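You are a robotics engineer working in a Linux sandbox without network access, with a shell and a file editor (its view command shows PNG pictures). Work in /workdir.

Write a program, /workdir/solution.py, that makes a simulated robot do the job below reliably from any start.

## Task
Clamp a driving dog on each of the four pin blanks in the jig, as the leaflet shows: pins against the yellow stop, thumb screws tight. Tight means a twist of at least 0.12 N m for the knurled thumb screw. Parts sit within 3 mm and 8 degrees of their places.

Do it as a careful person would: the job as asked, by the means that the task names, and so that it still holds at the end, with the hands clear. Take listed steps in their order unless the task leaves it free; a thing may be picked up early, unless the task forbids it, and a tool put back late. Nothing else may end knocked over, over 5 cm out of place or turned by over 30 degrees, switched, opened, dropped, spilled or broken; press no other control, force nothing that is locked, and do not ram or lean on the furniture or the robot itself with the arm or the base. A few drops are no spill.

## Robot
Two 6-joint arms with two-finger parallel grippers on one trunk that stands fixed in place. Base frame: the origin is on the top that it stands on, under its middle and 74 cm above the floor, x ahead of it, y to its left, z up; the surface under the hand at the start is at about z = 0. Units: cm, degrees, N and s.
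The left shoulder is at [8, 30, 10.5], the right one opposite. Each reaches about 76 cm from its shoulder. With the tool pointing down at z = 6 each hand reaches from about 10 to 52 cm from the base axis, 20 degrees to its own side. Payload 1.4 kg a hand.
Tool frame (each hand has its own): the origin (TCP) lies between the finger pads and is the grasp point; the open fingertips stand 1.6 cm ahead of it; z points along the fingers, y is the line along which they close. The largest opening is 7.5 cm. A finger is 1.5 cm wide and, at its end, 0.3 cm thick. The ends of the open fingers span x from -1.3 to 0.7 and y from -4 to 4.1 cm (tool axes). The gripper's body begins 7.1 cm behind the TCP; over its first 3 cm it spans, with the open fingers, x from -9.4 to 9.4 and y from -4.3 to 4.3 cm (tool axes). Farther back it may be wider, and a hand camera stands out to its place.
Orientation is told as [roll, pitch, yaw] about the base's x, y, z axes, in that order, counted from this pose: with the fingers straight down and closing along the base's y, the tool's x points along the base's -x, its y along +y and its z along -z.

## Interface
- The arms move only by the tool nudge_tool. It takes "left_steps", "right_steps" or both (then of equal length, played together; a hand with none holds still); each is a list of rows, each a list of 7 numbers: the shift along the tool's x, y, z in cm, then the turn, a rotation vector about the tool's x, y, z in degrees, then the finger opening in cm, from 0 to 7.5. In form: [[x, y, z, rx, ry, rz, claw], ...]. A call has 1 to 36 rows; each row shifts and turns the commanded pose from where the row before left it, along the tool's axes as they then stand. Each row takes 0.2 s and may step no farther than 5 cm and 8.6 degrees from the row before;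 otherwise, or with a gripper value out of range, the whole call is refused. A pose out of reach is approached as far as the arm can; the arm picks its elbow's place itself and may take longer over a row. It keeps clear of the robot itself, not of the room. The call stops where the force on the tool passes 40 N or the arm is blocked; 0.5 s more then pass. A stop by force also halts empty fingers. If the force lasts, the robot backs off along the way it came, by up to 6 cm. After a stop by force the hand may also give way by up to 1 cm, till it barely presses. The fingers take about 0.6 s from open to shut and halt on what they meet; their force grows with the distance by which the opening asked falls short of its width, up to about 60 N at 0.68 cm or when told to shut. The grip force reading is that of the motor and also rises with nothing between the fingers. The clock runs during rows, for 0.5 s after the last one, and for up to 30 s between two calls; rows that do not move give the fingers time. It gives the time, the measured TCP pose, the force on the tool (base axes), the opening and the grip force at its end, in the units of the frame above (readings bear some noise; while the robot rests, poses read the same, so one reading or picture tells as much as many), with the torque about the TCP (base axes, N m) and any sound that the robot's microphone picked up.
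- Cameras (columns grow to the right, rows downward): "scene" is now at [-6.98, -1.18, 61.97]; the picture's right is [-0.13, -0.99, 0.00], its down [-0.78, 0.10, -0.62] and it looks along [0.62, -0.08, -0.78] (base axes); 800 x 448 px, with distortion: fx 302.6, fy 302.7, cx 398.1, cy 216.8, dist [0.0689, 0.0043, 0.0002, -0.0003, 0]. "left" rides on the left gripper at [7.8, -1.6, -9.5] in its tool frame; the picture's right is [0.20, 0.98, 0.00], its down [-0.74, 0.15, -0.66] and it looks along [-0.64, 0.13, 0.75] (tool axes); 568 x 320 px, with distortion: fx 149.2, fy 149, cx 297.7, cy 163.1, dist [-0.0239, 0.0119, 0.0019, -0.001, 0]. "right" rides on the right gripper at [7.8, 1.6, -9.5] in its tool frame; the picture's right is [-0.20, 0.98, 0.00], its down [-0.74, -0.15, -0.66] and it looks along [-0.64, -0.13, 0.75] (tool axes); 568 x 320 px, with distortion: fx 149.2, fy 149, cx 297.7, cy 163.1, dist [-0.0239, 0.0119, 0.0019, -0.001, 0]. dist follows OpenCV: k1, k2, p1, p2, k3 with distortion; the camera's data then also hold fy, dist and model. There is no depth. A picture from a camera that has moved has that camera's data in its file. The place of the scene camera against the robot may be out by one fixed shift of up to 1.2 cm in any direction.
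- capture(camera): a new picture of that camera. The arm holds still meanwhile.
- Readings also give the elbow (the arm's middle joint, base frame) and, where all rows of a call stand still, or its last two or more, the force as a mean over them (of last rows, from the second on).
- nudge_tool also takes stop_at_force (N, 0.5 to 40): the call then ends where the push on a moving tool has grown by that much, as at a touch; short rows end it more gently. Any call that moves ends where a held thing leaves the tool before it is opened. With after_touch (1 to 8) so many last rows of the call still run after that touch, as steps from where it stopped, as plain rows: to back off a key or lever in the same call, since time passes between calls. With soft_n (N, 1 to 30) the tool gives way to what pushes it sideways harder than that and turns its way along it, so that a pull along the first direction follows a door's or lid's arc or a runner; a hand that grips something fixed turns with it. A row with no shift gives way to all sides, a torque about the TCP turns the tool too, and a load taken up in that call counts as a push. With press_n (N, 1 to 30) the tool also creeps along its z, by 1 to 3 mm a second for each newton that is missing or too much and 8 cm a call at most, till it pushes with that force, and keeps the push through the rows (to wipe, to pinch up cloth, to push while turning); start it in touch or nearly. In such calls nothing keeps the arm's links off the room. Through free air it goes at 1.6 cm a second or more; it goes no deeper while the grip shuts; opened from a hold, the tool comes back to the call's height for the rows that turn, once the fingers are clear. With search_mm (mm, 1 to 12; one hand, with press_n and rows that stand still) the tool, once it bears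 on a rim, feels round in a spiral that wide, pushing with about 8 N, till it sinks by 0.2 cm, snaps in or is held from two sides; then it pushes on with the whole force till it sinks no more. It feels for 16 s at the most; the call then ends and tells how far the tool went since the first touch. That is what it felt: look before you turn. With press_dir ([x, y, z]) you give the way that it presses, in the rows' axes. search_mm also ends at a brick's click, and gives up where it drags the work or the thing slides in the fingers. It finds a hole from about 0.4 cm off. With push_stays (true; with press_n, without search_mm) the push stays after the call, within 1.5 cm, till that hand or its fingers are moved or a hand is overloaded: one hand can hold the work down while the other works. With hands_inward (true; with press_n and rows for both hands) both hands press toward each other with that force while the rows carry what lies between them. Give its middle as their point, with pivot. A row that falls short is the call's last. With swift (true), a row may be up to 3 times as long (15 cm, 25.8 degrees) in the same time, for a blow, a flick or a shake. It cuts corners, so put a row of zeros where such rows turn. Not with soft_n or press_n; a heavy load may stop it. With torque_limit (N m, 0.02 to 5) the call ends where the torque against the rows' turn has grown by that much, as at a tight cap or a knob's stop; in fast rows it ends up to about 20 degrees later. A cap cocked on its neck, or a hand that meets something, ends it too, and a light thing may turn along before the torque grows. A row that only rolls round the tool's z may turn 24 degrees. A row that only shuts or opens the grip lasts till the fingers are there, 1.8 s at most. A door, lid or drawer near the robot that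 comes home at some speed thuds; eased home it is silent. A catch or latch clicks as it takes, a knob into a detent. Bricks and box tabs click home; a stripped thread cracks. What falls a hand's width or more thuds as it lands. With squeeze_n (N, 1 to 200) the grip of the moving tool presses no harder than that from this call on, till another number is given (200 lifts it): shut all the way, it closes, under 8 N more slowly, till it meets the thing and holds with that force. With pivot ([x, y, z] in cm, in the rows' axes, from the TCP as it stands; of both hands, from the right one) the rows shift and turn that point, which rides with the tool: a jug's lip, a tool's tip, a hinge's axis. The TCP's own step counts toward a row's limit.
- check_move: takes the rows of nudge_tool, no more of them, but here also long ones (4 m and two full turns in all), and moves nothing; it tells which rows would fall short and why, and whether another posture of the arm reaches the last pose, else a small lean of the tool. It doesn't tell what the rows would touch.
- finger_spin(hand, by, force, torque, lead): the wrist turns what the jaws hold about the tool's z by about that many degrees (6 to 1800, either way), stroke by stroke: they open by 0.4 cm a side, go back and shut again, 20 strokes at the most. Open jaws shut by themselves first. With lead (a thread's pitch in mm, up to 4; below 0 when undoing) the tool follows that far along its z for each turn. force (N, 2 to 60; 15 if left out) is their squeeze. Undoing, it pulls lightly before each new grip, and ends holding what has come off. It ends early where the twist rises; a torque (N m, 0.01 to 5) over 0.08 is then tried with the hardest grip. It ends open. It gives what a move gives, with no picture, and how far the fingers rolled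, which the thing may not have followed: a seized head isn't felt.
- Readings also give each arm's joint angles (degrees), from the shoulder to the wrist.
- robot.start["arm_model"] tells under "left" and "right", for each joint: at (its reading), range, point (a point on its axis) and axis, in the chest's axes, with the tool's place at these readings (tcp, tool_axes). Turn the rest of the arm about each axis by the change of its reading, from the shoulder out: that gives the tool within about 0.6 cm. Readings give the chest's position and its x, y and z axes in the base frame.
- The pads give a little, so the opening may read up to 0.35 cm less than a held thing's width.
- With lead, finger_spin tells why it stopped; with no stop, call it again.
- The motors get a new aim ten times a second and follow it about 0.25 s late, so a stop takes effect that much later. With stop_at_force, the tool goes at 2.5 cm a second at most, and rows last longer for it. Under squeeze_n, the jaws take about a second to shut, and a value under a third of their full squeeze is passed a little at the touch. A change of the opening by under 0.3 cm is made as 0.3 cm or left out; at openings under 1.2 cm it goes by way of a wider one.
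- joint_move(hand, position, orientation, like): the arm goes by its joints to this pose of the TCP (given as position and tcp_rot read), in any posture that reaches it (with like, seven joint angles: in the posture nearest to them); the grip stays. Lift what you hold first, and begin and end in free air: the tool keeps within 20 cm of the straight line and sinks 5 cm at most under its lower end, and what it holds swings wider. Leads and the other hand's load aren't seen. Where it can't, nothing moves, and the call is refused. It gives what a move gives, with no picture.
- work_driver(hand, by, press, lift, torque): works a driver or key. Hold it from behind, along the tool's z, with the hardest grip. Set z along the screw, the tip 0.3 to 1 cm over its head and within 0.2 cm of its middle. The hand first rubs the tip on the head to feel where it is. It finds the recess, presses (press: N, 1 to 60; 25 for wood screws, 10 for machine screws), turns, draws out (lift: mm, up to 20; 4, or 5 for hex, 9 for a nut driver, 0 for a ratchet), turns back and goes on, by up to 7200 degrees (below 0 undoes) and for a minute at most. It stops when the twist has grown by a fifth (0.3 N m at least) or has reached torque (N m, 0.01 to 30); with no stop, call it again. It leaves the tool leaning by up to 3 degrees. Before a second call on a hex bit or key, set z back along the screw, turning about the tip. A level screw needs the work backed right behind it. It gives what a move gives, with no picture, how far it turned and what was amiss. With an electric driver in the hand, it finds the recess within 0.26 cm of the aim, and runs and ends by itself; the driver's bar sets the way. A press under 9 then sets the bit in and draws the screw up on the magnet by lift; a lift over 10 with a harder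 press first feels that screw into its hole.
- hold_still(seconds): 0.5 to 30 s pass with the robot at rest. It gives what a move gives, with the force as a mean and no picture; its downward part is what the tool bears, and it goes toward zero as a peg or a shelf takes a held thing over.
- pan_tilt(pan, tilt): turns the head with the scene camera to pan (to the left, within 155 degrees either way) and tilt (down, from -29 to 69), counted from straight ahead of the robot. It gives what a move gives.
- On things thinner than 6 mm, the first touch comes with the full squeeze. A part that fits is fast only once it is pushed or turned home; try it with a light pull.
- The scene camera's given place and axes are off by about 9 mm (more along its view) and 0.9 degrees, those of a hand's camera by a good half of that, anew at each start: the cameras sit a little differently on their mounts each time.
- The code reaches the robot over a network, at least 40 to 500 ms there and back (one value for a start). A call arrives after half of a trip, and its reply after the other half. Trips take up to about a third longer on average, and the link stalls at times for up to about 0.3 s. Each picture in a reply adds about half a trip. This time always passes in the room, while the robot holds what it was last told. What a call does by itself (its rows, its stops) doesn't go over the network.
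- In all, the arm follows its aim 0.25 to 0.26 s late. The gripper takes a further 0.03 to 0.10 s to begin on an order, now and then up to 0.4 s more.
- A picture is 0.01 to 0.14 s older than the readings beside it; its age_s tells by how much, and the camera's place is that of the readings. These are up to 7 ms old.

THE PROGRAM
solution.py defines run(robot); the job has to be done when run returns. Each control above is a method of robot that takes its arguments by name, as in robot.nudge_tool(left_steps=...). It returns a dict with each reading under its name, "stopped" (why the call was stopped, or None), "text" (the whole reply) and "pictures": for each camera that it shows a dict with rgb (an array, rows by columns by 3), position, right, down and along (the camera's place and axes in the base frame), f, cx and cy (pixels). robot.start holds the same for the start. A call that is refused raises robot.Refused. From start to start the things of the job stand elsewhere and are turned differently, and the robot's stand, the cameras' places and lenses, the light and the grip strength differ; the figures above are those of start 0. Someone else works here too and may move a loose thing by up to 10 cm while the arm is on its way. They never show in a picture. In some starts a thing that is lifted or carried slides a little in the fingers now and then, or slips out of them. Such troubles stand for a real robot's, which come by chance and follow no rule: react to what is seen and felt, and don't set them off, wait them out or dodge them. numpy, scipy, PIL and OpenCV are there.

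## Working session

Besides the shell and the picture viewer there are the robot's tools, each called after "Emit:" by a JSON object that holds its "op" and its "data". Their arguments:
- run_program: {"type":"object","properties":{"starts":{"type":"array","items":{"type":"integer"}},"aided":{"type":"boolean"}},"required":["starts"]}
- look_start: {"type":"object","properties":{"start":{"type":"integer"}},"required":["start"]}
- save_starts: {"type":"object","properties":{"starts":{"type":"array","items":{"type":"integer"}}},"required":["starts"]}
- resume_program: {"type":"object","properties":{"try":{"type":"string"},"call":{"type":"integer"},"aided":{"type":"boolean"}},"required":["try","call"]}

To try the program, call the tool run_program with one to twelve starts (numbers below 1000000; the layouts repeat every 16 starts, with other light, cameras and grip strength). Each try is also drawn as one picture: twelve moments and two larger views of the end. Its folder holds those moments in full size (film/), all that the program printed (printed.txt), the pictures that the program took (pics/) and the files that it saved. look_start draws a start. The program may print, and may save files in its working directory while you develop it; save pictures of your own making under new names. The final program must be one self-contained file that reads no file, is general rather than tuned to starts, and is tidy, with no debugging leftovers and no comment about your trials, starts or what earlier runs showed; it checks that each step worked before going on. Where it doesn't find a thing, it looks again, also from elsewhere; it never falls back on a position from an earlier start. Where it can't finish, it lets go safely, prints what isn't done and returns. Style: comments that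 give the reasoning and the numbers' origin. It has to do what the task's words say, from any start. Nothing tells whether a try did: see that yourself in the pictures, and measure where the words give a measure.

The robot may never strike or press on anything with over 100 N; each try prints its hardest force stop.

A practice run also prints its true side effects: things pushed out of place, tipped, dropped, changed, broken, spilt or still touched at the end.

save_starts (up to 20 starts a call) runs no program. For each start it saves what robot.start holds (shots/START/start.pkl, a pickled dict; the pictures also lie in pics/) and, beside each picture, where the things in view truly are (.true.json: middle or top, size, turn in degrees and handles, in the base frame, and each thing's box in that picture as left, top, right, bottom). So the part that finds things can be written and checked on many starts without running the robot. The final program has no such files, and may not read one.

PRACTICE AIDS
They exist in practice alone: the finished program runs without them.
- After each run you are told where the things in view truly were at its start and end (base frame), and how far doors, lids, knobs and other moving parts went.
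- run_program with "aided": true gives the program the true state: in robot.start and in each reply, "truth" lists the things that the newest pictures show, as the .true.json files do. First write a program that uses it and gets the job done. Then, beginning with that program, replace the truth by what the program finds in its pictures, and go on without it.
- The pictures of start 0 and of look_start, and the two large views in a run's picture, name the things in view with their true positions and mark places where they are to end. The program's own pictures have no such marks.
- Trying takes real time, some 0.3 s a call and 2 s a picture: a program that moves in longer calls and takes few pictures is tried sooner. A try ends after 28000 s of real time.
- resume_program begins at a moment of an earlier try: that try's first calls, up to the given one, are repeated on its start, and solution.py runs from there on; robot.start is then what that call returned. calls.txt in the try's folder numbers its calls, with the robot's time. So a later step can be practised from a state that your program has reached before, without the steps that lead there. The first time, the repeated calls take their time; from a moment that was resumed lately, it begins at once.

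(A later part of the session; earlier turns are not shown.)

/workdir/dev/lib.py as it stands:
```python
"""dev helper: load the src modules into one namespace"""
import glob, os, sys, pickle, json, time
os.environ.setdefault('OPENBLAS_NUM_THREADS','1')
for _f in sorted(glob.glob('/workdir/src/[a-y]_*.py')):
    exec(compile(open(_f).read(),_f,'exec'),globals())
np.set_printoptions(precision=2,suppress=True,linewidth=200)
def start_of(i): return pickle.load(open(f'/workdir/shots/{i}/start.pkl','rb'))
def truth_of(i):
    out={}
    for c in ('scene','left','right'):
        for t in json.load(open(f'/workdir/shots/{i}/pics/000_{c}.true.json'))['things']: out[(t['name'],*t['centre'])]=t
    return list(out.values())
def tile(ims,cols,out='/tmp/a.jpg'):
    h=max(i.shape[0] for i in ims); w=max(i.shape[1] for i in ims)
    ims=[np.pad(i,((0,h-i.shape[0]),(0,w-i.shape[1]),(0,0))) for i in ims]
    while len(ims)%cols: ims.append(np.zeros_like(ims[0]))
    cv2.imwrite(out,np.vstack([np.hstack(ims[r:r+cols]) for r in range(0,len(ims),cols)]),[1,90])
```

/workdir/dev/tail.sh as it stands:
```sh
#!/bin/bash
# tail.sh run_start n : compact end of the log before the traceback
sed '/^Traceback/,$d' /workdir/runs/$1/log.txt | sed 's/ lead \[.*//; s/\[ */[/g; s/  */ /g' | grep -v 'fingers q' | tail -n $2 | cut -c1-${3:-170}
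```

```bash
cd /workdir && cat src/j_*.py src/k_*.py src/l_*.py
```

```text
# --------------------------------------------------------------------------- finding the things

ON_TABLE = np.array([1, 1, .03, .05, .05, 5])  # a thing that stands flat can only slide and turn
IN_STORE = {'dog': (.05, .05, .03, 1, 1, 3), 'pin': (.15, .06, .03, 0, .2, .6),
            'screw': (.05, .05, .03, 1.5, 1.5, 0)}
SYMMETRY = {'jig': 360, 'leaflet': 360, 'dog block': 180, 'pin rest': 180, 'screw block': 90}
MAST = np.array([(0, 0, 1, 6.3), (-1, 0, 6, 4.5)] + [(-z / 4, 0, z, 3.3) for z in range(10, 45, 4)])


class Bench:
    """The robot and the things before it, as far as they are known."""

    def __init__(self, robot):
        self.robot, self.belief = robot, Belief()
        belief = self.belief
        self.arms = [Arm(robot, belief, side) for side in ('left', 'right')]
        head = Thing(belief, 'head', belief, spread=[.6] * 3 + [0] * 3)
        self.overhead = Thing(belief, 'camera', head, spread=[.5, .5, .8, .6, .6, .6])
        self.jig, self.leaflet = Thing(belief, 'jig'), Thing(belief, 'leaflet')
        self.stores = {kind: Thing(belief, name) for kind, name in STORES.items()}
        self.parts = {kind: [Thing(belief, kind, store, place, IN_STORE[kind]) for place in PLACES[kind]]
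                      for kind, store in self.stores.items()}
        self.things = [self.jig, self.leaflet, *self.stores.values(), *sum(self.parts.values(), [])]
        self.sites = [point[:2] for arm in self.arms for point in (arm.chain.base, arm.reading[:3, 3])]

    def ground(self):
        """The region spanned by the arms' bases, the hands' first places and the things to handle.

        Walls aren't sought; none can stand within this region.
        """
        places = [thing.pose()[:2, 3] for thing in self.things if thing.known() and thing is not self.leaflet]
        return ConvexHull(self.sites + places).equations

    def group(self, thing):
        """The thing and the parts that rest on it."""
        return [thing] + [part for part in self.things if part.parent is thing]

    def view(self, arm=None, picture=None):
        """A new picture from an arm's camera or, with no arm, from the head's."""
        name = arm.side if arm else 'scene'
        picture = picture or self.robot.capture(camera=name)['pictures'][name]
        if not arm:
            self.overhead.nominal = camera_pose(picture)
        centres, radii = [MAST[:, :3]], [MAST[:, 3]]
        for other in self.arms:
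            c, r = other.balls(other.angles(), other.hand(other.width, other is not arm))
            if other is arm:  # its own hand is known to the pixel, and its links are behind it
                c, r = np.delete(c, range(7, 14), 0), np.delete(r, range(7, 14)) + .17
            centres.append(c)
            radii.append(r + (other is not arm))
        balls = np.concatenate(centres), np.concatenate(radii)
        return View(picture, arm.eye if arm else self.overhead, self.things, balls)

    def find(self, thing, view):
        """Seeks a thing that stands on the table all over a picture; tells whether it was found."""
        before = thing.parent and thing.local()
        group, kind = self.group(thing), thing.kind
        thing.parent = None
        allowed = np.ones(TABLE.shape[:2], bool)
        for other in (self.jig, *self.stores.values()):
            if other.known():
                middle, half, _ = other.shape.hull
                allowed &= (abs(apply(inv(other.pose() @ middle), TABLE)) > half + 3)[..., :2].any(2)
        if before is not None:  # nobody moves it by more than 10 cm at a time
            allowed &= norm(TABLE - before[:3, 3]) < 22
        marks = pattern(kind, [part.nominal for part in group[1:]])
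        yaws = range(0, SYMMETRY[kind] if len(group) == 5 else 360, 6)
        spread, best = ON_TABLE * (2 if thing is self.leaflet else 1), None
        for _, (score, place) in zip(range(3), TopView(view).candidates(marks, yaws, allowed)):
            if score < .15 or best and score < .7 * best[2]:
                break
            # Four dogs stand in a square, but their block and their rings are not square.
            for pose in (place, place @ turn(z=90))[:1 + (kind == 'dog block' and len(group) == 5)]:
                thing.put(self.belief, pose, spread)
                fit = view.fit(group)
                # Clutter can pass either test, but it doesn't do well in both.
                likely = fit.count > 60 and fit.quality + min(score, .5) > 1.05
                if likely and (not best or fit.merit() > best[0].merit()):
                    best = fit, pose, score
        if best:
            thing.put(self.belief, best[1], ON_TABLE * (9, 9, 1, 1, 1, 4))
            view.accept(thing, best[0])
        elif before is None:
            thing.parent = None
        else:
            thing.put(self.belief, before, ON_TABLE)
        return bool(best)
# ------------------------------------------------------------------------ looking and moving

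# The share of an outline's points that lie on edges. Chance alone gives up to 0.25 at a given
# place, and up to 0.45 at the best place that a search can find.
SEEN, FOUND = .33, .5


class Worker(Bench):
    """Moves the arms about the bench and keeps the estimate true by looking."""

    def spot(self, view, thing, *spreads, group=None, doubted=None):
        """Fits a thing where it is believed to be or, if that fits better, moved by a spread.

        With doubted, it is that arm's errors that are spread instead.
        """
        cov, best = self.belief.cov, None
        for k, spread in enumerate((0, *spreads)):
            self.belief.cov = cov.copy()
            (doubted or thing).loosen(spread)
            fit = view.fit(group or [thing])
            merit = fit.merit() - k * (2 + .04 * fit.count)
            if fit.quality > (FOUND if k or thing.kind not in STORES else SEEN) and (not best or merit > best[0]):
                best = merit, fit, self.belief.cov
            if fit.quality > .75:
                break
        self.belief.cov = best[2] if best else cov
        if best:
            view.accept(thing, best[1])

    def look(self, arm, picture=None):
        """A view from a hand. Its fingers tell how its camera sits on it."""
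        view = self.view(arm, picture)
        if not arm.held:
            arm.fingers.shape = finger_shape(arm.width)
            self.spot(view, arm.fingers)
        return view

    def room(self, arm, **options):
        return Room(self, arm, max(arm.width, arm.claw), loaded=True, **options)

    def go(self, arm, posture):
        if arm.chain.margin(posture) < 0:
            raise Trouble(f'out of reach of the {arm.side} arm')
        arm.glide(self.room(arm).route(posture))

    def stand_off(self, arm, pose):
        """A posture back from a pose that is safe while the arm may still be 2 cm wrong."""
        poses = np.array([shift(z=up) @ pose @ shift(z=-back) for up in (0, 2, 4, 6) for back in (0, 2, 4, 6, 9)])
        postures = arm.solve(poses)
        worth = np.minimum(self.room(arm).clearance(np.nan_to_num(postures)), 3.5) - norm(poses[:, :3, 3] - pose[:3, 3]) / 10
        return postures[np.argmax(np.where(arm.chain.margin(postures) > 3, worth, -99))]

    def folded(self, arm):
        """The clear postures with the hand high up near its own base, looking outward."""
        poses = [shift(*arm.chain.base[:2]) @ turn(z=yaw) @ shift(reach, 0, height) @ turn(y=-lean) @ DOWNWARD
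                 for yaw in range(-100, 101, 10) for reach, height, lean in ((18, 18, 15), (25, 22, 25))]
        postures, room = arm.solve(np.array(poses)), self.room(arm)
        postures = postures[(arm.chain.margin(postures) > 3) & room.familiar(postures)]
        clearance = room.clearance(postures)
        return postures[clearance >= min(3.5, clearance.max())]

    def park(self, arm, places):
        """Folds an arm in and turns it away from the places where the other will work."""
        postures = np.r_[[arm.angles()], self.folded(arm)]
        away = norm(arm.chain.tool(postures)[:, None, :2, 3] - np.array(places)[:, :2]).min(1)
        best = np.argmax(np.minimum(away, 36) - norm((postures - arm.angles()) * LEVERS) / 10)
        if norm(postures[best] - postures[0]) > 5:
            self.go(arm, postures[best])

    def lookouts(self):
        """Ever new views: from the head, from the hands, and with each arm folded in and swung about."""
        yield self.view()
        for arm in self.arms:
            yield self.look(arm)
        used = {arm: [] for arm in self.arms}
        for _ in range(4):
            for arm in sorted(self.arms, key=lambda arm: norm(arm.chain.base - self.heart())):
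                postures = self.folded(arm)
                swing = abs(postures[:, :1] - [arm.q[0], *used[arm]])
                fresh = (swing[:, 1:] > 25).all(1)
                if fresh.any():
                    self.go(arm, postures[fresh][swing[fresh, 0].argmin()])
                    used[arm].append(arm.q[0])
                    yield self.view()
                    yield self.look(arm)
        pan, tilt = self.robot.start['head pan, tilt']
        for aside in (35, -35, 0):
            self.robot.pan_tilt(pan=pan + aside, tilt=tilt - abs(aside) / 3)
            yield self.view()

    def heart(self):
        return self.jig.pose()[:3, 3] if self.jig.known() else np.zeros(3)

    def seek(self, things):
        """Looks from one place after another till all these things are found."""
        things = list(things)
        for view in self.lookouts() if things else ():
            if not self.leaflet.known():
                self.find(self.leaflet, view)
            things = [thing for thing in things if not self.find(thing, view)]
            if not things:
                break
        if things:
            raise Trouble('not found: ' + ', '.join(thing.kind for thing in things))

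    def survey(self):
        start = self.robot.start['pictures']
        for arm in self.arms:
            self.look(arm, start[arm.side])
        view = self.view(None, start['scene'])
        missing = [thing for thing in (self.jig, self.leaflet, *self.stores.values()) if not self.find(thing, view)]
        if self.leaflet in missing:  # it is tall and easily toppled, so look farther out for it too
            missing.remove(self.leaflet)
            pan, tilt = self.robot.start['head pan, tilt']
            self.robot.pan_tilt(pan=pan, tilt=tilt - 20)
            self.find(self.leaflet, self.view())
            self.robot.pan_tilt(pan=pan, tilt=tilt)
        self.seek(missing)


# -------------------------------------------------------------------------- taking and putting

SQUEEZE = {'dog': 35, 'pin': 50, 'screw': 35}  # all steel; a pin held off its middle needs the most
SLIPPED = np.array([.4, .4, .4, 8, 8, 8])
TIPS = {'dog': TAIL, 'screw': SHANK}  # how far below its origin the end is that goes into a hole
LIFTS = {'dog': 4.5, 'pin': 2.5, 'screw': 2.8}  # enough to get a part out of any hole or notch


class Grasp:
    """An arm's hold on a part: one of its grips, taken on one of its twins."""

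    def __init__(self, arm, part, grip, twin):
        self.arm, self.part, self.twin = arm, part, twin
        self.hold, self.width, self.opening = twin @ grip[0], grip[1], grip[2]


class Handler(Worker):
    """Takes parts from where they are and puts them into holes and notches."""

    def see_home(self, view, home):
        """Fits what a part rests on, or is to rest on. Of those only the stores can be moved."""
        arm, group = view.eye.parent, self.group(home)
        if home.kind in STORES.values():
            if not (self.spot(view, home, ON_TABLE / 3, ON_TABLE * 2, group=group)
                    or self.spot(view, home, .4, 1.2, group=group, doubted=arm)):
                raise Trouble(f'the {home.kind} is not where it was')
        elif not self.spot(view, self.jig, .4, 1.2, doubted=arm) and view.fit([self.jig]).count > 150:
            raise Trouble('the jig is not where it was')
        elif home is not self.jig:
            self.spot(view, home)

    def see_part(self, arm, part, *spreads):
        view = self.look(arm)
        self.see_home(view, part.parent)
        return self.spot(view, part, *spreads)

    def see_held(self, arm, home):
        view = self.look(arm)
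        self.see_home(view, home)
        return self.spot(view, arm.held, SLIPPED / 3, SLIPPED)

    def reach(self, grasp):
        """Brings the open fingers round the part, looking at it ever closer."""
        arm, part = grasp.arm, grasp.part

        def pose(back):
            return part.pose() @ grasp.hold @ shift(z=-back)

        arm.open(grasp.opening)
        if not norm((arm.solve(arm.behind(pose(0))) - arm.angles()) * LEVERS) < 10:
            self.go(arm, self.stand_off(arm, arm.behind(pose(0))))
            self.see_part(arm, part)
        self.go(arm, arm.solve(arm.behind(pose(0))))
        seen = self.see_part(arm, part)
        arm.straight(arm.behind(pose(0), 2.5))
        if not (self.see_part(arm, part) or seen):
            raise Trouble(f'the {part.kind} is not where it was')
        arm.straight(pose(0), .15)
        arm.trim(np.array([0, 0, 1.]), pose(-1)[:3, 3], .08, level=True)
        if norm((arm.pose() - pose(0))[:3] @ (0, 0, 1, 1)) > .3:
            raise Trouble(f'the fingers do not get round the {part.kind}')

    def clasp(self, grasp, squeeze):
        arm, part = grasp.arm, grasp.part
        width = arm.grip(squeeze)
        if not -.4 < width - grasp.width < .15:
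            arm.open(grasp.opening)
            raise Trouble(f'the fingers shut to {width} cm on a {part.kind}')
        part.pass_to(arm, (.03, .03, .03, .5, .5, .5), snapped(part.kind, grasp.width))
        arm.held = part

    def take(self, grasp):
        arm, home = grasp.arm, grasp.part.parent
        self.reach(grasp)
        self.clasp(grasp, SQUEEZE[grasp.part.kind])
        arm.straight(shift(z=LIFTS[grasp.part.kind]) @ arm.pose(), .2)
        home.loosen(ON_TABLE * (.1, .1, 0, 0, 0, .1))  # it may have been dragged a little

    def way_in(self, kind, place):
        """The poses, counted from a place, by which a part comes down to it."""
        if kind != 'pin':
            return np.array([shift(z=LIFTS[kind] + .3)])
        if min(norm((apply(place, (-PIN_HALF, 0, 0)) - arm.chain.base)[:2]) for arm in self.arms) > 9:
            return np.array([shift(z=3), shift(z=1.1)])
        # A shoulder overhangs the place of the pin's rear end, so that end goes in first, under it.
        return np.array([shift(-PIN_HALF, 0, .7) @ turn(y=-tilt) @ shift(PIN_HALF + ahead)
                         for tilt, ahead in ((12, 3), (12, 0), (4, 0))])

    def bring(self, grasp, home, seat, way):
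        """Carries the held part through poses near a seat on home, looking again at each.

        Returns the handiest twin of the seat.
        """
        arm, part = grasp.arm, grasp.part
        turns, place = [(t @ inv(grasp.twin), cost) for t, cost in twins(part.kind)], home.pose() @ seat
        cost = grasp_costs(Room(self, arm, grasp.opening), place, turns, inv(part.local())[None], place @ way, -.2)
        if not np.isfinite(cost.min()):
            raise Trouble(f'there is no room to put the {part.kind} down')
        twin = turns[cost.argmin()][0]

        def tool(offset):
            return home.pose() @ seat @ offset @ twin @ inv(part.local())

        self.go(arm, self.stand_off(arm, tool(way[0])))
        self.see_held(arm, home)
        self.go(arm, arm.solve(tool(way[0])))
        self.see_held(arm, home)
        for offset in way[1:]:
            arm.straight(tool(offset), .2)
            self.see_held(arm, home)
        return seat @ twin

    def probe(self, arm, home, mouth, aside):
        """Aims the held part's tip at the mouth of a hole, sinks it, and returns how deep it got."""
        part, tip = arm.held, np.array([0, 0, -TIPS[arm.held.kind]])
        # The hover is the posture of first touch with the shoulder alone turned back.
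        q = arm.solve(home.pose() @ mouth @ frame(-tip) @ inv(part.local()))
        point = apply(part.local(), tip)
        q[1] += .65 / (arm.place_of(point, q + (0, 1, 0, 0, 0, 0)) - arm.place_of(point, q))[2]
        arm.glide([q], .25)
        for _ in range(4):
            self.see_held(arm, home)
            before, point, target = arm.q, apply(part.local(), tip), (home.pose() @ mouth)[:3, 3]
            arm.trim(point, target + aside, .035)
            if abs(arm.q - before).max() < .05:
                break
        arm.move(np.linspace(arm.angles(), arm.posture_for(point, target - .9 * UP, [1]), 6)[1:], hold=2, free=False)
        return target[2] - arm.place_of(point, arm.angles())[2]

    def insert(self, grasp, home, seat, depth):
        """Puts the held dog or screw into a hole that takes so much of it, and lets go."""
        arm, part = grasp.arm, grasp.part
        seat = self.bring(grasp, home, seat, self.way_in(part.kind, home.pose() @ seat))
        mouth = seat @ shift(z=depth - TIPS[part.kind])
        # The camera is least sure along its own line of sight, so later tries feel along that.
        along = unit(arm.eye.pose()[:3, 2] * (1, 1, 0))
        across = np.cross(UP, along)
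        for x, y in ((0, 0), (0, 0), (.1, 0), (-.1, 0), (0, .1), (0, -.1), (.2, 0), (-.2, 0), (.3, 0), (-.3, 0)):
            # On the rim the arm gives way by 2 mm; in the hole it gets 7 mm deep or more.
            if self.probe(arm, home, mouth, x * along + y * across) > .5:
                break
        else:
            raise Trouble(f'the {part.kind} does not find its hole')
        if depth > 1:
            arm.straight(shift(z=.1) @ home.pose() @ seat @ inv(part.local()), .15, free=False)
        arm.relax()

    def lay(self, grasp, home, seat):
        """Lowers the held pin into its V blocks or notches."""
        arm, pin = grasp.arm, grasp.part
        seat = self.bring(grasp, home, seat, self.way_in('pin', home.pose() @ seat))
        arm.straight(shift(z=-.05) @ home.pose() @ seat @ inv(pin.local()), .1, free=False)
        arm.relax()

    def let_go(self, grasp, home, seat, spread):
        """Leaves the part to settle on its seat, draws back, and tells whether it is seen there."""
        arm, part = grasp.arm, grasp.part
        arm.open(grasp.opening)
        part.put(home, seat, spread)
        arm.straight(arm.behind(arm.pose()))
        return self.see_part(arm, part)
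```

```bash
cd /workdir && cat src/m_*.py; cat dev/dry.py dev/layouts.py dev/show.py dev/build.py
```

```text
# ----------------------------------------------------------------------------------- the job

# Where each part is let go at a station: the dog seated; the pin in the V blocks, 4 mm short of
# its dog; the screw on the start of the thread, which lies 7.7 mm down in the boss.
THREAD_DEPTH = .77
ON_THREAD = shift(z=BOSS_TOP + SHANK - THREAD_DEPTH)
TARGETS = {'dog': shift(0, 0, AXIS_HEIGHT), 'pin': shift(-1.1 - PIN_HALF, 0, AXIS_HEIGHT),
           'screw': shift(0, 0, AXIS_HEIGHT) @ ON_THREAD}
SCREWED_HOME = AXIS_HEIGHT + PIN_RADIUS + SHANK  # the head's height with the tip on the pin
SETTLED = (.04, .04, .02, 1.5, 1, 1.5)  # a dog's play in its hole and between its cheeks


class Job(Handler):
    def __init__(self, robot):
        super().__init__(robot)
        self.fitted = {kind: {} for kind in STORES}  # the part at each station
        self.done = {kind: set() for kind in STORES}  # the stations at which it passed its check

    def costs(self, arm, kind, place, path, skip=()):
        """The cost of each grip with a part at a place, and the twin that goes with it."""
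        options, turns = grips(kind), twins(kind)
        cost = np.zeros((len(options), len(turns)))
        for opening in {option[2] for option in options}:
            chosen = [k for k, option in enumerate(options) if option[2] == opening]
            holds = np.array([options[k][0] for k in chosen])
            cost[chosen] = grasp_costs(Room(self, arm, opening, skip, alone=True), place, turns, holds, path)
        return cost.min(1), cost.argmin(1)

    def plan(self, kind):
        """Pairs the parts that are left with the open stations; returns a grasp and a station."""
        parts = [part for part in self.parts[kind] if part.known() and part not in self.fitted[kind].values()]
        stations = [y for y in STATIONS if y not in self.fitted[kind]]
        options = grips(kind)
        places = [self.jig.pose() @ shift(y=y) @ TARGETS[kind] for y in stations]
        takes = np.array([[self.costs(arm, kind, part.pose(), [shift(z=LIFTS[kind]) @ part.pose()], [part])
                           for arm in self.arms] for part in parts])
        gives = np.array([[self.costs(arm, kind, place, place @ self.way_in(kind, place))
                           for arm in self.arms] for place in places])
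        total = takes[:, None, :, 0] + gives[None, :, :, 0] + [option[3] for option in options]
        least = np.minimum(total.min((2, 3)), 99)
        # Hard stations come first, while there is room, and hard parts last, when there is room.
        i, j = min(zip(*linear_sum_assignment(least)),
                   key=lambda p: least[p] + takes[p[0], :, 0].min() - 2 * min(gives[p[1], :, 0].min(), 20))
        if least[i, j] == 99:
            raise Trouble(f'no arm can bring a {kind} to an open station')
        side, k = np.unravel_index(total[i, j].argmin(), total.shape[2:])
        return Grasp(self.arms[side], parts[i], options[k], twins(kind)[int(takes[i, side, 1, k])][0]), stations[j]

    def make_room(self, arm, *places):
        self.park(self.arms[arm is self.arms[0]], [self.jig.pose()[:3, 3], *places])

    def place(self, grasp, station):
        """Puts the held part in at a station."""
        part, kind = grasp.part, grasp.part.kind
        seat = shift(y=station) @ TARGETS[kind]
        if kind == 'dog':
            self.insert(grasp, self.jig, seat, RAIL_TOP + TAIL - AXIS_HEIGHT)
            spread = SETTLED
        elif kind == 'pin':
            self.lay(grasp, self.jig, seat)
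            seat, spread = self.lying(part, station)
        else:
            self.insert(grasp, self.fitted['dog'][station], ON_THREAD, THREAD_DEPTH)
            spread = (.04, .04, .08, .5, .5, 0)
        self.fitted[kind][station] = part
        if not self.let_go(grasp, self.jig, seat, spread):
            raise Trouble(f'the {kind} is not seen at its station')

    def lying(self, pin, station):
        """The pin as it will lie in the V blocks once it is let go."""
        along = min((inv(self.jig.pose()) @ pin.pose())[0, 3], STOP_FACE - PIN_HALF)
        return shift(along, station, AXIS_HEIGHT), (.2, .01, .01, 0, .05, .05)

    def sliding_grasp(self, arms, pin):
        """The best hold for pushing a pin on, and the stroke for which the V blocks leave it room."""
        leans = np.arange(-50, 51, 10)
        # The holds are shallow, since a finger is narrowest at its end.
        holds, extra = np.array([DOWNWARD @ turn(y=lean) @ shift(.1, 0, -1.2) for lean in leans]), (leans / 35) ** 2
        turns = [(shift(x - pin.local()[0, 3]) @ twin, cost)
                 for x in np.arange(-9, -6.5, .25) for twin, cost in twins('pin')]
        for stroke, spare in ((2.4, .3), (1.6, .3), (1.2, .15)):
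            for arm in arms:
                room = Room(self, arm, 2.3, [pin], alone=True)
                cost = extra[:, None] + sum(grasp_costs(room, pin.pose() @ shift(x), turns, holds, spare=spare)
                                            for x in (0, stroke))
                k, j = np.unravel_index(cost.argmin(), cost.shape)
                if np.isfinite(cost[k, j]):
                    return Grasp(arm, pin, (holds[k], 2 * PIN_RADIUS, 2.3), turns[j][0]), stroke
        raise Trouble('there is no room to slide the pin')

    def nearest_first(self, part):
        return sorted(self.arms, key=lambda arm: norm((arm.pose() - part.pose())[:3, 3]))

    def push_home(self, station):
        """Slides a pin through its dog, in strokes, till it is seen against the stop.

        The last stroke aims up to 2 cm too far, which the soft wrist turns into a push of 4 N.
        The fingers open with that push still on, so that they cannot draw the pin back.
        """
        pin = self.fitted['pin'][station]
        for _ in range(6):
            if self.at_stop(pin):
                return
            grasp, stroke = self.sliding_grasp(self.nearest_first(pin), pin)
            arm = grasp.arm
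            self.make_room(arm, pin.pose()[:3, 3])
            self.reach(grasp)
            # Pressed into the Vs it would jam, so the hold is light and the stroke rises a little.
            start = pin.pose() @ grasp.hold
            end = frame(self.jig.pose()[:3, :3] @ (stroke, 0, .12)) @ start
            self.clasp(grasp, 9)
            arm.move(arm.solve(line(start, end, 9)), hold=2, free=False)
            self.let_go(grasp, self.jig, *self.lying(pin, station))
        raise Trouble('the pin does not reach the stop')

    @staticmethod
    def at_stop(pin):
        return STOP_FACE - PIN_HALF - pin.local()[0, 3] < .15

    def turning_grasp(self, arms, screw):
        """The hold that lets a hand swing farthest round a screw, and the turns along that swing."""
        turns = [(turn(z=-yaw), 0) for yaw in range(0, 720, 8)]  # clockwise from above, twice round
        leans = np.arange(-45, 46, 5)
        holds = np.array([DOWNWARD @ turn(y=lean) @ shift(.1, 0, -1.1) for lean in leans])
        low = screw.pose() @ shift(z=SCREWED_HOME - screw.local()[2, 3])
        best = 0, None
        for arm in arms:
            room = Room(self, arm, 3.6, [screw], alone=True)
            fine = np.isfinite(grasp_costs(room, low, turns, holds, [shift(z=1) @ low], .3, 2))
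            postures = arm.solve(low @ np.array([t for t, _ in turns]) @ holds[:, None])
            # Near a stretched elbow, or past a joint's limit, a small turn needs a large move.
            fine[:, 1:] &= abs(np.diff(postures, axis=1)).max(2) < 11
            for hold, lean, row in zip(holds, leans, fine):
                run = 0
                for k, clear in enumerate(row):
                    run = (run + 1) * clear
                    worth = min(run, 25) / (1 + ((lean + 5) / 30) ** 2)
                    if run > 3 and worth > best[0]:
                        best = worth, (arm, hold, np.array([t for t, _ in turns[k + 1 - run:k + 1]]))
            if best[0] > 8:
                break
        if not best[1]:
            raise Trouble('there is no room to turn the screw')
        arm, hold, swing = best[1]
        spare = max(len(swing) - 25, 0) // 2
        swing = swing[spare:spare + 25]
        return Grasp(arm, screw, (hold, 2 * HEAD_RADIUS, 3.6), swing[0]), swing @ hold

    def tighten(self, station):
        """Turns a screw, stroke by stroke, till it is down on the pin and the pads slip on its head.

        The pads pass on 0.013 N m for each newton of squeeze, so 30 N gives about 0.4 N m, three
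        times what is asked for. The running thread takes under 0.05 N m.
        """
        screw = self.fitted['screw'][station]
        grasp, swing = self.turning_grasp(self.nearest_first(screw), screw)
        arm = grasp.arm
        self.make_room(arm, screw.pose()[:3, 3])
        self.reach(grasp)
        pitch, twists, firm = .1, [], 0
        sinking = np.array([shift(z=-pitch * k * 8 / 360) for k in range(len(swing))])
        for _ in range(int(12 * 360 / 8 / len(swing))):  # it takes six turns
            path = arm.solve(screw.pose() @ sinking @ swing)
            if not -.4 < arm.grip(30) - grasp.width < .15:
                arm.open(grasp.opening)
                raise Trouble('the screw is not between the fingers')
            arm.move(path[1:], free=False)
            twists.append(arm.twist)
            arm.open(grasp.opening)
            arm.move(path[-2::-1])
            screw.loosen((0, 0, .07, 0, 0, 0))
            self.see_part(arm, screw)
            idle = min(*twists, abs(arm.twist) + .1)
            firm = firm + 1 if twists[-1] > idle + .18 else 0
            if firm == 2:
                break
        arm.straight(arm.behind(arm.pose()))
        self.see_part(arm, screw)
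        if firm < 2 or screw.local()[2, 3] > SCREWED_HOME + .2:
            raise Trouble('the screw is not tight on its pin')

    def fit_next(self, kind):
        waiting = [y for y in self.fitted[kind] if y not in self.done[kind]]
        if waiting:
            station = waiting[0]
        else:
            grasp, station = self.plan(kind)
            self.make_room(grasp.arm, grasp.part.pose()[:3, 3], apply(self.jig.pose(), (-5, station, 0)))
            self.take(grasp)
            self.place(grasp, station)
        if kind == 'pin':
            self.push_home(station)
        if kind == 'screw':
            self.tighten(station)
        self.done[kind].add(station)


"""dry run: ideal joints, no pictures; tests the planning on the saved layouts"""
from layouts import *
class Ideal:
    class Refused(Exception): pass
    def __init__(s,st): s.start=st
def dry(i,kinds=('dog','pin','screw')):
    t0=time.time(); j=bench(i,Job); LEAFS={}
    worst=[9,None]; rows=[0]
    def move(self,postures,**k):
        postures=np.array(postures); assert np.isfinite(postures).all()
        rows[0]+=len(postures)+4
        c=Room(j,self,self.width,[p for k in j.parts.values() for p in k if norm((p.pose()-self.pose())[:3,3])<8]).clearance(postures).min()
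        if c<worst[0]: worst[:]=round(c,2),[sys._getframe(k).f_code.co_name for k in (1,2,3,4)],self.side,postures[[0,-1]].round().tolist(),sum(map(len,j.done.values()))
        self.q=postures[-1]; self.twist=.1
        if self.claw==0 and not self.held:
            j.n+=1; self.twist=.5*(j.n>2)
        if self.held and self.held.kind=='pin' and len(postures)==9 and k.get('hold')==2: pass
    Arm.move=move; Arm.error=lambda s,l,w:np.zeros(6); Arm.relax=lambda s:None; Arm.trim=lambda s,*a,**k:0
    def op(s,w): s.held=None; s.width=s.claw=w
    def grip(s,f): s.width=j.w; s.claw=0; return j.w
    Arm.open=op; Arm.grip=grip
    Job.look=lambda s,*a:None; Job.see_home=lambda s,*a:None; Job.spot=lambda s,*a,**k:True
    def reach(s,g): j.w=g.width; j.n=0; Handler.reach(s,g)
    Job.reach=reach
    def tg(s,arms,screw):
        r=TG(s,arms,screw); screw.nominal[2,3]=SCREWED_HOME; print(f' turn{r[0].arm.side[0]}{len(r[1])}/{angle(r[1][0][:3,2],-UP):.0f}',end=''); return r
    def sg(s,*a):
        r=SG(s,*a); print(f' slide{r[0].arm.side[0]}{r[1]:.1f}/{angle(r[0].hold[:3,2],-UP):.0f}',end=''); return r
    def pl(s,kind):
        g,y=PL(s,kind); print(f' | {g.arm.side[0]}{STATIONS.index(y)} w{g.width} a{g.hold[0,3]:.1f} l{angle((g.part.pose()@g.hold)[:3,2],-UP):.0f}',end=''); return g,y
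    Job.turning_grasp,Job.sliding_grasp,Job.plan=tg,sg,pl
    print('layout',i,'leaflet',j.leaflet.known())
    try:
        for kind in kinds:
            print('  ',kind,end='')
            while len(j.done[kind])<4: j.fit_next(kind)
            print()
    except Trouble as e:
        import traceback; print('\n   TROUBLE',e,[f.name for f in traceback.extract_tb(e.__traceback__)])
    print('   worst',worst,'rows',rows[0],'time',round(time.time()-t0),flush=True)
    return j
TG,SG,PL=Job.turning_grasp,Job.sliding_grasp,Job.plan
if __name__=='__main__':
    for i in sys.argv[1:]: dry(int(i))
from show import *
def bench(i,cls=None):
    st=start_of(i); b=(cls or Bench)(Fake(st)); v=b.view(None,st['pictures']['scene'])
    b.find(b.jig,v); b.find(b.leaflet,v)
    T=[x for k in STARTS if k%16==i%16 for x in truth_of(k)]
    for th in b.stores.values():
        t=[x for x in T if x['name'].startswith(th.kind)]
        if b.find(th,v) and t: b.belief.learn(b.belief,th,shift(*t[0]['centre'][:2])@frame(axes=th.pose()[:3,:3]),np.diag([400,400,0,0,0,0.]))
        elif t: th.put(b.belief,shift(*t[0]['centre'][:2])@turn(z=t[0]['yaw']),ON_TABLE)
    if i%16 in(3,12): b.jig.put(b.belief,shift(25.4,-37),ON_TABLE)
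    if i%16==6: b.jig.put(b.belief,shift(35.4,-37),ON_TABLE)
    return b
from lib import *
def draw(view,items,s=2,crop=None,flip=None):
    """items: (group, fit-or-None, colour)"""
    im=cv2.resize(np.clip(view.image[...,::-1]*1.15,0,255).astype(np.uint8),None,fx=s,fy=s,interpolation=cv2.INTER_CUBIC)
    for g,f,col in items:
        P,S=view.outline(g,max(1.,4/s))
        M=f.pose if f is not None and f.count else inv(view.eye.pose())@g[0].pose()
        for u in view.pixels(apply(M,P)):
            cv2.circle(im,tuple(np.rint(((u+.5)*s-.5)*16).astype(int)),12,col,-1,cv2.LINE_AA,4)
    if crop: x,y,w,h=[int(v) for v in crop]; im=im[max(0,y*s):(y+h)*s,max(0,x*s):(x+w)*s]
    return im[::-1,::-1].copy() if (view.size[1]==320 if flip is None else flip) else im
class Fake:
    def __init__(s,st): s.start=st
STARTS=sorted(int(d) for d in os.listdir('/workdir/shots'))
import glob,sys
src=''.join(open(f).read() for f in sorted(glob.glob('/workdir/src/[a-y]_*.py')))
for f in sys.argv[1:]: src+='\n'+open(f).read()
open('/workdir/solution.py','w').write(src.rstrip()+'\n')
```

```bash
cd /workdir && for s in 3 9; do echo == $s; dev/tail.sh 023_start$s 14 420; done; echo == 15; dev/tail.sh 023_start15 22; echo == 0; dev/tail.sh 023_start0 26 200
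```

```text
== 3
SLIDE right stroke 2.4 z [0.17 -0.15 -0.97]
 move right n=2 short [0.42 -0.05 -0. 0. 0.17 0.67] q [29.5 -30.7 129.6 79.2 101.5 26.3] tw 0.04 w 2.26
-- view 50 right call 141 [16.56 -25.55 11.16]
 jig q=0.56 n=704 s=3.1 moved [0.02 -0.01 0.03 -0.02 -0.04 0.01] z 0.0
 pin q=0.64 n=69 s=0.4 moved [0. -0.01 0. -0. -0. -0. ] in jig [-6.27 10.5 5.64] [57.3 0. 0. ]
 move right n=3 short [0.16 0.11 -0. 0.08 -0.24 0.23] q [27.8 -30.9 134. 74.3 101.8 24.9] tw 0.01 w 2.26
-- view 51 right call 143 [16.98 -25.86 9.25]
 jig q=0.63 n=642 s=2.0 moved [-0.02 0.01 -0.02 -0. 0.02 0. ] z 0.0
 pin q=0.68 n=77 s=0.1 moved [0. 0. -0. 0. -0.01 -0.01] in jig [-6.27 10.5 5.64] [57.3 -0. 0. ]
 move right n=5 short [0.02 0.08 -0.03 -0.02 -0.02 0.1 ] q [25.9 -30.2 139.3 68.1 101.4 23. ] tw 0.01 w 2.26
 trim left 0.021
 grip 1.15
 move right n=9 short [-0.33 0.14 -0.44 -2.91 1.57 -0.45] q [22.7 -24.9 136.8 67.8 99.5 19.9] tw -0.07 w 1.15
 TEXT right hand out of reach, approached as far as the arm can: row 1 (row 1: the arm can't take that pose from this posture; short by 0.0 cm and 4.0 degrees)
== 9
SLIDE right stroke 2.4 z [0.34 0. -0.94]
 move right n=2 short [-0.06 0.36 -0.18 0.07 -0.06 -0.03] q [7. -25.6 127.8 59.5 91.3 7.7] tw 0.02 w 2.34
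-- view 80 right call 249 [25.59 -27.12 10.97]
 jig q=0.68 n=958 s=0.5 moved [-0.02 0. -0.02 -0. 0.05 0.01] z -0.02
 pin q=0.63 n=58 s=0.1 moved [-0. -0. 0. -0. 0. -0.] in jig [-6.4 -10.5 5.64] [57.3 -0. -0. ]
 move right n=3 short [-0.34 0.07 -0.13 0.07 -0.18 -0.42] q [6.8 -23.6 131.1 54.5 91.3 7.8] tw -0.04 w 2.34
-- view 81 right call 251 [26.29 -27.08 9.03]
 jig q=0.67 n=985 s=5.7 moved [0.06 -0.1 0.01 0.01 -0. -0.2 ] z -0.02
 pin q=0.62 n=59 s=0.2 moved [-0. -0. 0. -0. 0. -0.] in jig [-6.4 -10.5 5.64] [57.3 0. -0. ]
 move right n=5 short [0.17 0.01 0.06 -0.11 0.07 -0.01] q [5.8 -20.8 134.6 48.2 91. 7.1] tw -0.05 w 2.34
 trim left 0.061
 grip 1.17
 move right n=9 short [-0.08 0.44 -0.21 -2.49 0.48 -0.05] q [5.4 -15.5 130.7 48.9 90.3 6.5] tw -0.02 w 1.17
 TEXT right hand out of reach, approached as far as the arm can: row 1 (row 1: the arm can't take that pose from this posture; short by 0.0 cm and 3.0 degrees)
== 15
 move left n=2 short [-0.22 -0.14 0.33 0.14 -0.42 -0.16] q [42.5 13.2 91.7 58.8 75.3 -48.7] tw 0.01 w 2.25
-- view 62 left call 189 [32.16 4.91 11.04]
 jig q=0.69 n=887 s=1.1 moved [-0.03 -0.03 -0.06 -0.05 0.05 -0. ] z -0.01
 pin q=0.55 n=60 s=0.0 moved [-0. -0. -0. 0. 0. -0.] in jig [-6.27 -10.5 5.64] [57.3 -0.01 -0. ]
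 move left n=3 short [0.03 0.26 -0.35 -0.05 0.19 -0.12] q [43.4 14.1 95.2 54.8 74.9 -47.8] tw 0.0 w 2.25
-- view 63 left call 191 [31.87 4.46 9.07]
 jig q=0.67 n=927 s=0.2 moved [0. 0.02 0.02 0.02 -0.03 0.02] z -0.01
 pin q=0.61 n=70 s=0.2 moved [0.01 0. 0. -0. 0. -0.01] in jig [-6.26 -10.5 5.64] [57.3 -0.01 -0. ]
 move left n=5 short [0.08 -0.08 0.15 -0.13 0.09 -0.05] q [44.4 16.4 97.6 49.7 75.3 -46.8] tw -0.09 w 2.25
 trim left 0.031
 grip 1.12
 move left n=9 short [0.43 0.21 0.23 -2.81 -1.73 0.03] q [46.7 19.6 92.7 53.2 77.8 -44.3] tw -0.05 w 1.12
 move left n=5 short [0.23 -0.04 0.26 -0.08 0.28 0.42] q [44.7 16.6 86.7 60.5 76.3 -46.4] tw 0.03 w 2.31
-- view 64 left call 197 [32.32 3.07 11.4 ]
 jig q=0.71 n=998 s=0.3 moved [0.02 0.01 0.01 0.01 -0.02 0.02] z -0.01
 pin q=0.54 n=70 s=0.2 moved [0.09 -0. -0. 0. 0. -0. ] in jig [-5.28 -10.5 5.64] [57.3 -0. -0. ]
SAVED pin1.pkl call 197
PLAN pin 2 -> -3.5 left w=1.2 hold [0.44 -0.66 0.66] z [0.63 -0.38 -0.68]
 move left n=12 short [0.33 0.03 -0.03 -0.3 -0.14 -0.06] q [13. 44.5 68.8 19.1 76.6 -90.8] tw 0.09 w 2.31
-- view 65 left call 199 [67.32 17.02 7.61]
 pin rest NOT SEEN q=0.47 n=636 s=1.6
 pin rest NOT SEEN q=0.47 n=636 s=1.6
== 0
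 move right n=24 short [0.04 0.11 0.06 -0.03 0.23 0.58] q [38.3 20.2 85.8 71.5 93.4 72.9] tw 0.08 w 2.07
 move right n=24 short [0.14 -0.16 0.2 -0.14 0.03 0.07] q [46.5 17.4 89.6 73.9 84.1 -110.3] tw -0.06 w 3.57
-- view 131 right call 457 [32.35 -5.78 9.79]
 jig q=0.85 n=805 s=0.2 moved [-0.07 0. 0.04 0.05 0.06 0.06] z 0.01
 screw q=0.72 n=37 s=0.2 moved [-0. -0. -0.04 -0. 0. 0. ] in jig [-0.01 -10.51 8.66] [-0.12 -0.14 57.3 ]
 grip 2.09
 move right n=24 short [-0. -0.15 0.12 0.05 0.41 0.92] q [38.4 20.4 85.8 71.3 93.2 72.6] tw 0.11 w 2.09
 move right n=24 short [-0.12 -0.08 0.1 0.06 -0.1 -0.15] q [46.8 17.3 89.7 73.6 84.2 -110.1] tw -0.06 w 3.58
-- view 132 right call 462 [32.29 -5.68 9.76]
 jig q=0.85 n=802 s=0.1 moved [0.05 0.01 -0.01 -0.02 -0.01 -0.08] z 0.01
 screw q=0.79 n=37 s=0.8 moved [0. 0. -0.07 0.01 -0.01 0.01] in jig [-0.01 -10.51 8.59] [-0.13 -0.15 57.3 ]
 grip 2.09
 move right n=24 short [-0.02 0.04 0.04 -0.05 0.11 0.72] q [38.4 20.2 86. 71.3 93.5 72.8] tw 0.08 w 2.09
 move right n=24 short [-0.05 -0.01 -0.02 -0.11 -0.02 -0.01] q [46.7 17.2 90. 73.7 84.1 -110.2] tw -0.09 w 3.58
-- view 133 right call 467 [32.22 -5.77 9.67]
 jig q=0.84 n=813 s=0.4 moved [0. -0.05 -0. -0. -0.06 0.03] z 0.01
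 screw q=0.82 n=37 s=0.3 moved [0. -0. -0.04 0. 0.02 0. ] in jig [-0.01 -10.51 8.55] [-0.11 -0.15 57.3 ]
 grip 2.09
 move right n=24 short [0.06 0.05 -0.07 0.21 0.25 0.67] q [38.4 20.2 86.3 70.9 93.4 72.9] tw 0.1 w 2.09
 move right n=24 short [0.2 -0.01 -0.04 0.09 0.03 0.22] q [46.5 17.2 90.2 73.4 84.1 -110.4] tw -0.08 w 3.58
-- view 134 right call 472 [32.37 -5.81 9.62]
 jig q=0.86 n=809 s=0.4 moved [0.02 0.04 0.02 0.03 0.05 -0.17] z 0.01
 screw q=0.81 n=37 s=0.8 moved [-0. 0. -0.07 0.01 0. 0. ] in jig [-0.01 -10.51 8.49] [-0.1 -0.17 57.3 ]
 grip 2.07
STOPPED stopped in row 22 (right hand): the held thing left the tool; the commanded pose is now the measured one
 TEXT stopped in row 22 (right hand): the held thing left the tool; the commanded pose is now the measured one
```

View /workdir/runs/023_start15/v065.jpg

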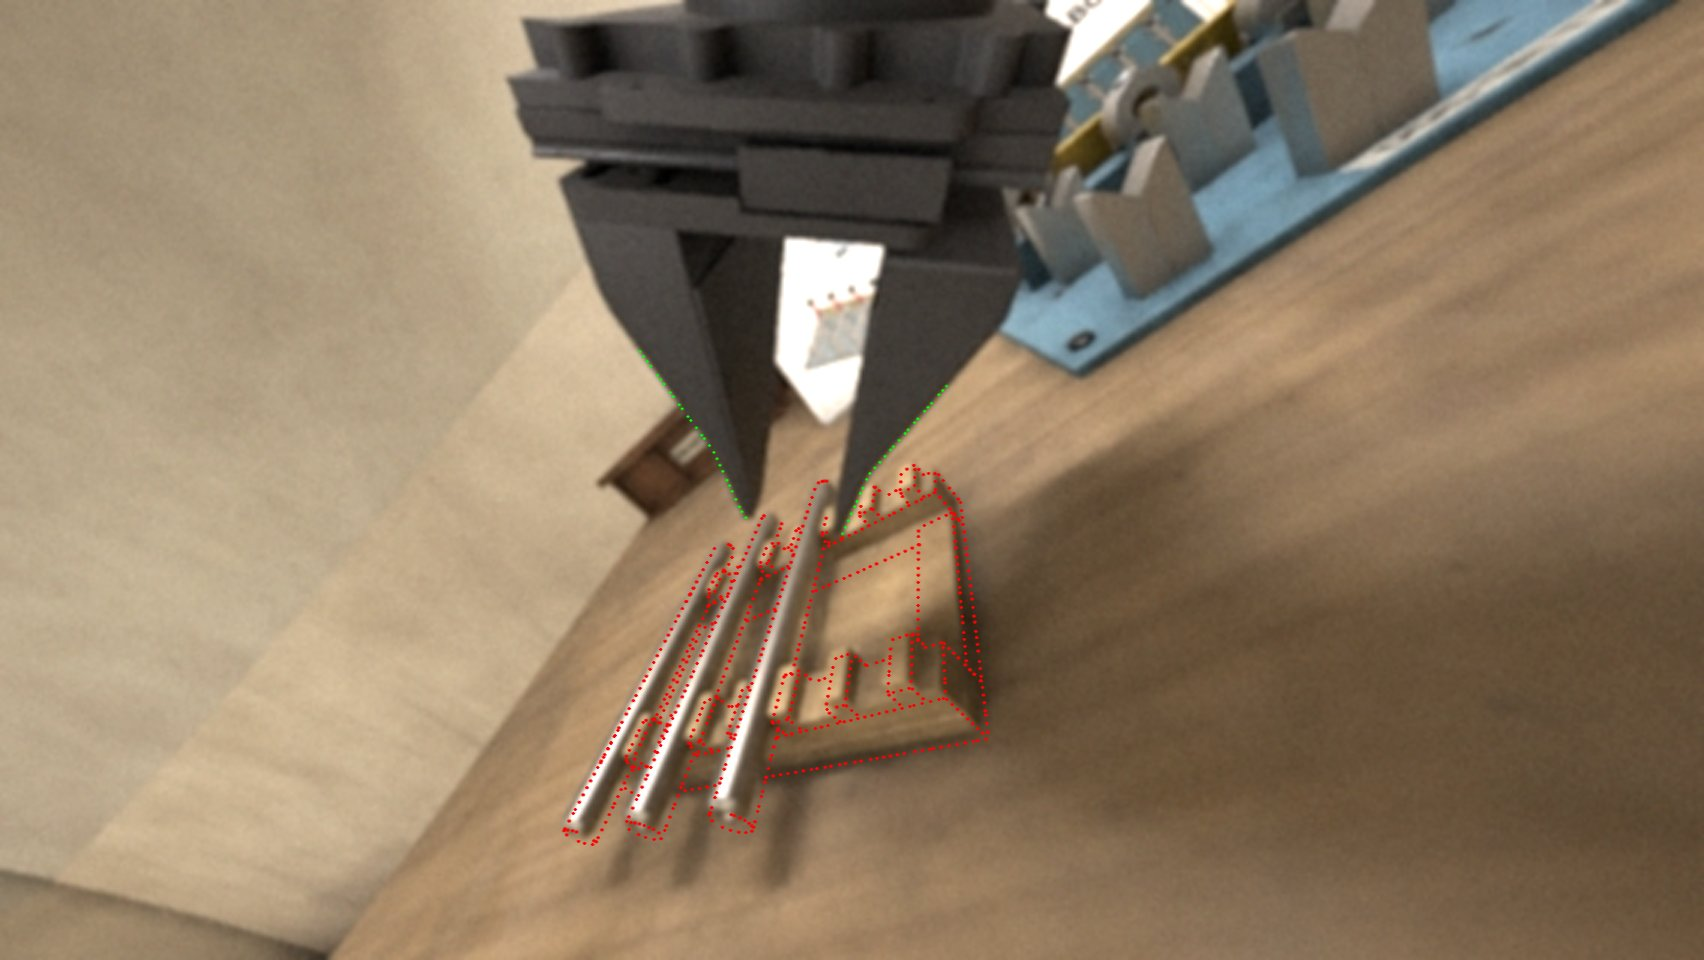

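```bash
cd /workdir && cat runs/023_start0/printed.txt | tail -n 12; ls runs/023_start0 | head -30; grep -h "pin rest\|dog block\|screw block" runs/023_start15/log.txt | sed 's/moved.*//' | head -40
```

```text
TROUBLE the right arm stopped: stopped in row 22 (right hand): the held thing left the tool; the commanded pose is now the measured one {'dog': 4, 'pin': 4, 'screw': 0} ['fit_next', 'tighten', 'g', 'move', 'g', 'send']
calls 478 views 137 real 1119 cpu 181
calls.txt
dog0.pkl
dog1.pkl
dog2.pkl
dog3.pkl
film
film.png
log.txt
pics
pin0.pkl
pin1.pkl
pin2.pkl
pin3.pkl
printed.txt
rec.pkl
screw0.pkl
solution.py
trouble.pkl
v001.jpg
v002.jpg
v003.jpg
v004.jpg
v005.jpg
v006.jpg
v007.jpg
v008.jpg
v009.jpg
v010.jpg
v011.jpg
v012.jpg
   find dog block True [15.58 -9.08] 174.9
   find pin rest True [73.46 13.43] 169.4
   find screw block True [21.01 15.93] 8.0
   dog block q=0.82 n=442 s=3.1 
   dog block q=0.79 n=485 s=1.0 
   dog block q=0.78 n=520 s=1.0 
   dog block q=0.80 n=384 s=0.7 
   dog block q=0.77 n=433 s=1.8 
   dog block q=0.77 n=475 s=2.1 
   dog block q=0.82 n=237 s=0.0 
   dog block q=0.79 n=256 s=0.7 
   dog block q=0.82 n=270 s=1.3 
   dog block q=0.88 n=228 s=1.7 
   dog block q=0.92 n=237 s=0.9 
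   dog block q=0.91 n=250 s=1.1 
   pin rest q=0.61 n=791 s=6.3 
   pin rest q=0.63 n=800 s=7.8 
   pin rest q=0.60 n=825 s=5.8 
   pin rest NOT SEEN q=0.47 n=636 s=1.6
   pin rest NOT SEEN q=0.47 n=636 s=1.6
<run_path>.Trouble: the pin rest is not where it was
```

```bash
cd /workdir && for s in 0 3 6 9 15; do echo == $s; grep -A1 'n=9 short' runs/023_start$s/log.txt | grep -A1 'w 1\.[12]' | grep 'n=9\|TEXT' | sed 's/ lead \[.*//; s/\[ */[/g; s/  */ /g' | cut -c1-130; done; tail -n 3 runs/023_start9/calls.txt | cut -c1-400; grep -n nudge runs/023_start9/calls.txt | tail -n 3 | cut -c1-700
```

```text
== 0
 move left n=9 short [0.1 -0.77 -0.24 -0.72 -0.97 0.2 ] q [27.3 17.7 90. 50.2 53.8 -54.2] tw 0.04 w 1.11
 move left n=9 short [0.11 -0.23 0.37 -0.81 -0.31 0.14] q [39.8 33.9 72.2 61.6 75.8 -49. ] tw -0.01 w 1.12
 move left n=9 short [0.42 -0.07 0.1 -1.57 -1.14 0.43] q [39.5 33.6 72.6 62.3 76.6 -49.3] tw -0.09 w 1.16
 move left n=9 short [0.19 -0.27 0.33 -1.26 -0.8 -0.08] q [46.3 21.4 90.7 54.4 77.7 -42.2] tw -0.05 w 1.15
 move left n=9 short [0.26 0.04 -0.17 -1.07 -0.86 0.33] q [46.2 21. 91.3 54.1 77.7 -42.6] tw -0.09 w 1.16
 move left n=9 short [0.1 -0.27 0.5 -1.04 -0.69 0.11] q [36.5 40.4 62.4 58.7 80.6 -53.7] tw 0.0 w 1.11
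 move left n=9 short [0.41 0.07 0.13 -1.28 -0.66 0.3 ] q [36.2 40.1 62.8 58.9 80.6 -53.9] tw -0.09 w 1.15
 move left n=9 short [0.17 0.22 -0.13 -0.57 -0.59 -0.04] q [33.8 48. 51.3 55.1 84.5 -58. ] tw -0.04 w 1.15
 move left n=9 short [0.47 -0.07 0.02 -1.09 -0.73 0.26] q [33.5 48.3 51.1 55.6 84.6 -58.3] tw -0.04 w 1.16
== 3
 move right n=9 short [0.01 0.12 -0.33 -0.06 0.25 -0.04] q [22.3 -24.9 136.6 65.1 100.8 19.5] tw -0.07 w 1.15
 move right n=9 short [-0.33 0.14 -0.44 -2.91 1.57 -0.45] q [22.7 -24.9 136.8 67.8 99.5 19.9] tw -0.07 w 1.15
 TEXT right hand out of reach, approached as far as the arm can: row 1 (row 1: the arm can't take that pose from this posture; sho
== 6
 move right n=9 short [-0.02 -0.04 -0.13 -0.13 -0.35 -0.05] q [-40.3 -4.4 120.9 44.9 79.3 -40.3] tw -0.02 w 1.12
 move right n=9 short [0.45 0.04 -0.12 -2.07 -1.35 0.43] q [-40.8 -4.5 120.8 46.9 80.3 -40.8] tw 0.03 w 1.16
 move right n=9 short [0.21 -0.15 0.21 -0.39 -0.12 -0.05] q [-26.9 -13.9 128.7 44.2 82.9 -27. ] tw -0.04 w 1.16
 move right n=9 short [0.16 0.71 -0.38 -2.32 -1.35 0.2 ] q [-26.9 -14.8 129.3 46.1 84.1 -27.3] tw 0.15 w 1.15
 move right n=9 short [-0.28 -0.02 -0.4 0.32 -0.49 -0.35] q [-7.2 -10.4 125.7 51.4 90.8 -8.9] tw 0.03 w 1.16
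 move right n=9 short [0.01 0.42 -0.73 -2.26 -0.52 0. ] q [-7.7 -10.8 126. 54. 90.8 -9.3] tw 0.01 w 1.18
 move right n=9 short [-0.03 0.24 -0.55 0.23 0.11 -0.08] q [9.6 -10.6 125.7 51.5 93.1 7.9] tw -0.02 w 1.16
 move right n=9 short [-0.03 0.39 -0.51 -1.88 0.42 0.04] q [9.6 -10.7 125.7 53.6 92.8 7.8] tw 0.0 w 1.12
== 9
 move left n=9 short [-0.23 0.11 -0.28 -0.13 -0.12 0.44] q [55.2 27.2 67.8 73. 90.7 56.5] tw -0.04 w 1.12
 move left n=9 short [-0.06 -0.31 0.33 -0.68 0.39 -0.07] q [59.7 30.5 76.7 61.2 105.5 60.1] tw 0.02 w 1.17
 move left n=9 short [-0.65 0.07 0.32 -2. 1.56 -0.37] q [60.3 30.2 76.6 62.5 104.3 60.3] tw 0.1 w 1.14
 move left n=9 short [-0.11 0.05 -0.1 -0.29 0.43 -0.05] q [62.4 37.2 66.8 57. 101.7 64. ] tw -0.01 w 1.17
 move left n=9 short [-0.65 0.43 -0.47 -1.25 1.3 -0.02] q [62.9 36.8 67.2 58. 100.9 63.9] tw 0.06 w 1.14
 move right n=9 short [-0.24 0.02 -0.32 -0.05 -0.14 -0.22] q [5.7 -15.1 130.8 46.5 91. 6.7] tw -0.03 w 1.12
 move right n=9 short [-0.08 0.44 -0.21 -2.49 0.48 -0.05] q [5.4 -15.5 130.7 48.9 90.3 6.5] tw -0.02 w 1.17
 TEXT right hand out of reach, approached as far as the arm can: row 1 (row 1: the arm can't take that pose from this posture; sho
== 15
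 move left n=9 short [-0.01 -0.13 0.16 -0.52 -0.52 0.16] q [47.1 19.9 92.7 51. 76.6 -44.4] tw -0.02 w 1.14
 move left n=9 short [0.43 0.21 0.23 -2.81 -1.73 0.03] q [46.7 19.6 92.7 53.2 77.8 -44.3] tw -0.05 w 1.12
257 627.6 s capture
258 628.4 s capture
259 629.2 s capture
253:253 620.6 s nudge_tool
254:254 624.1 s nudge_tool
255:255 625.9 s nudge_tool
```

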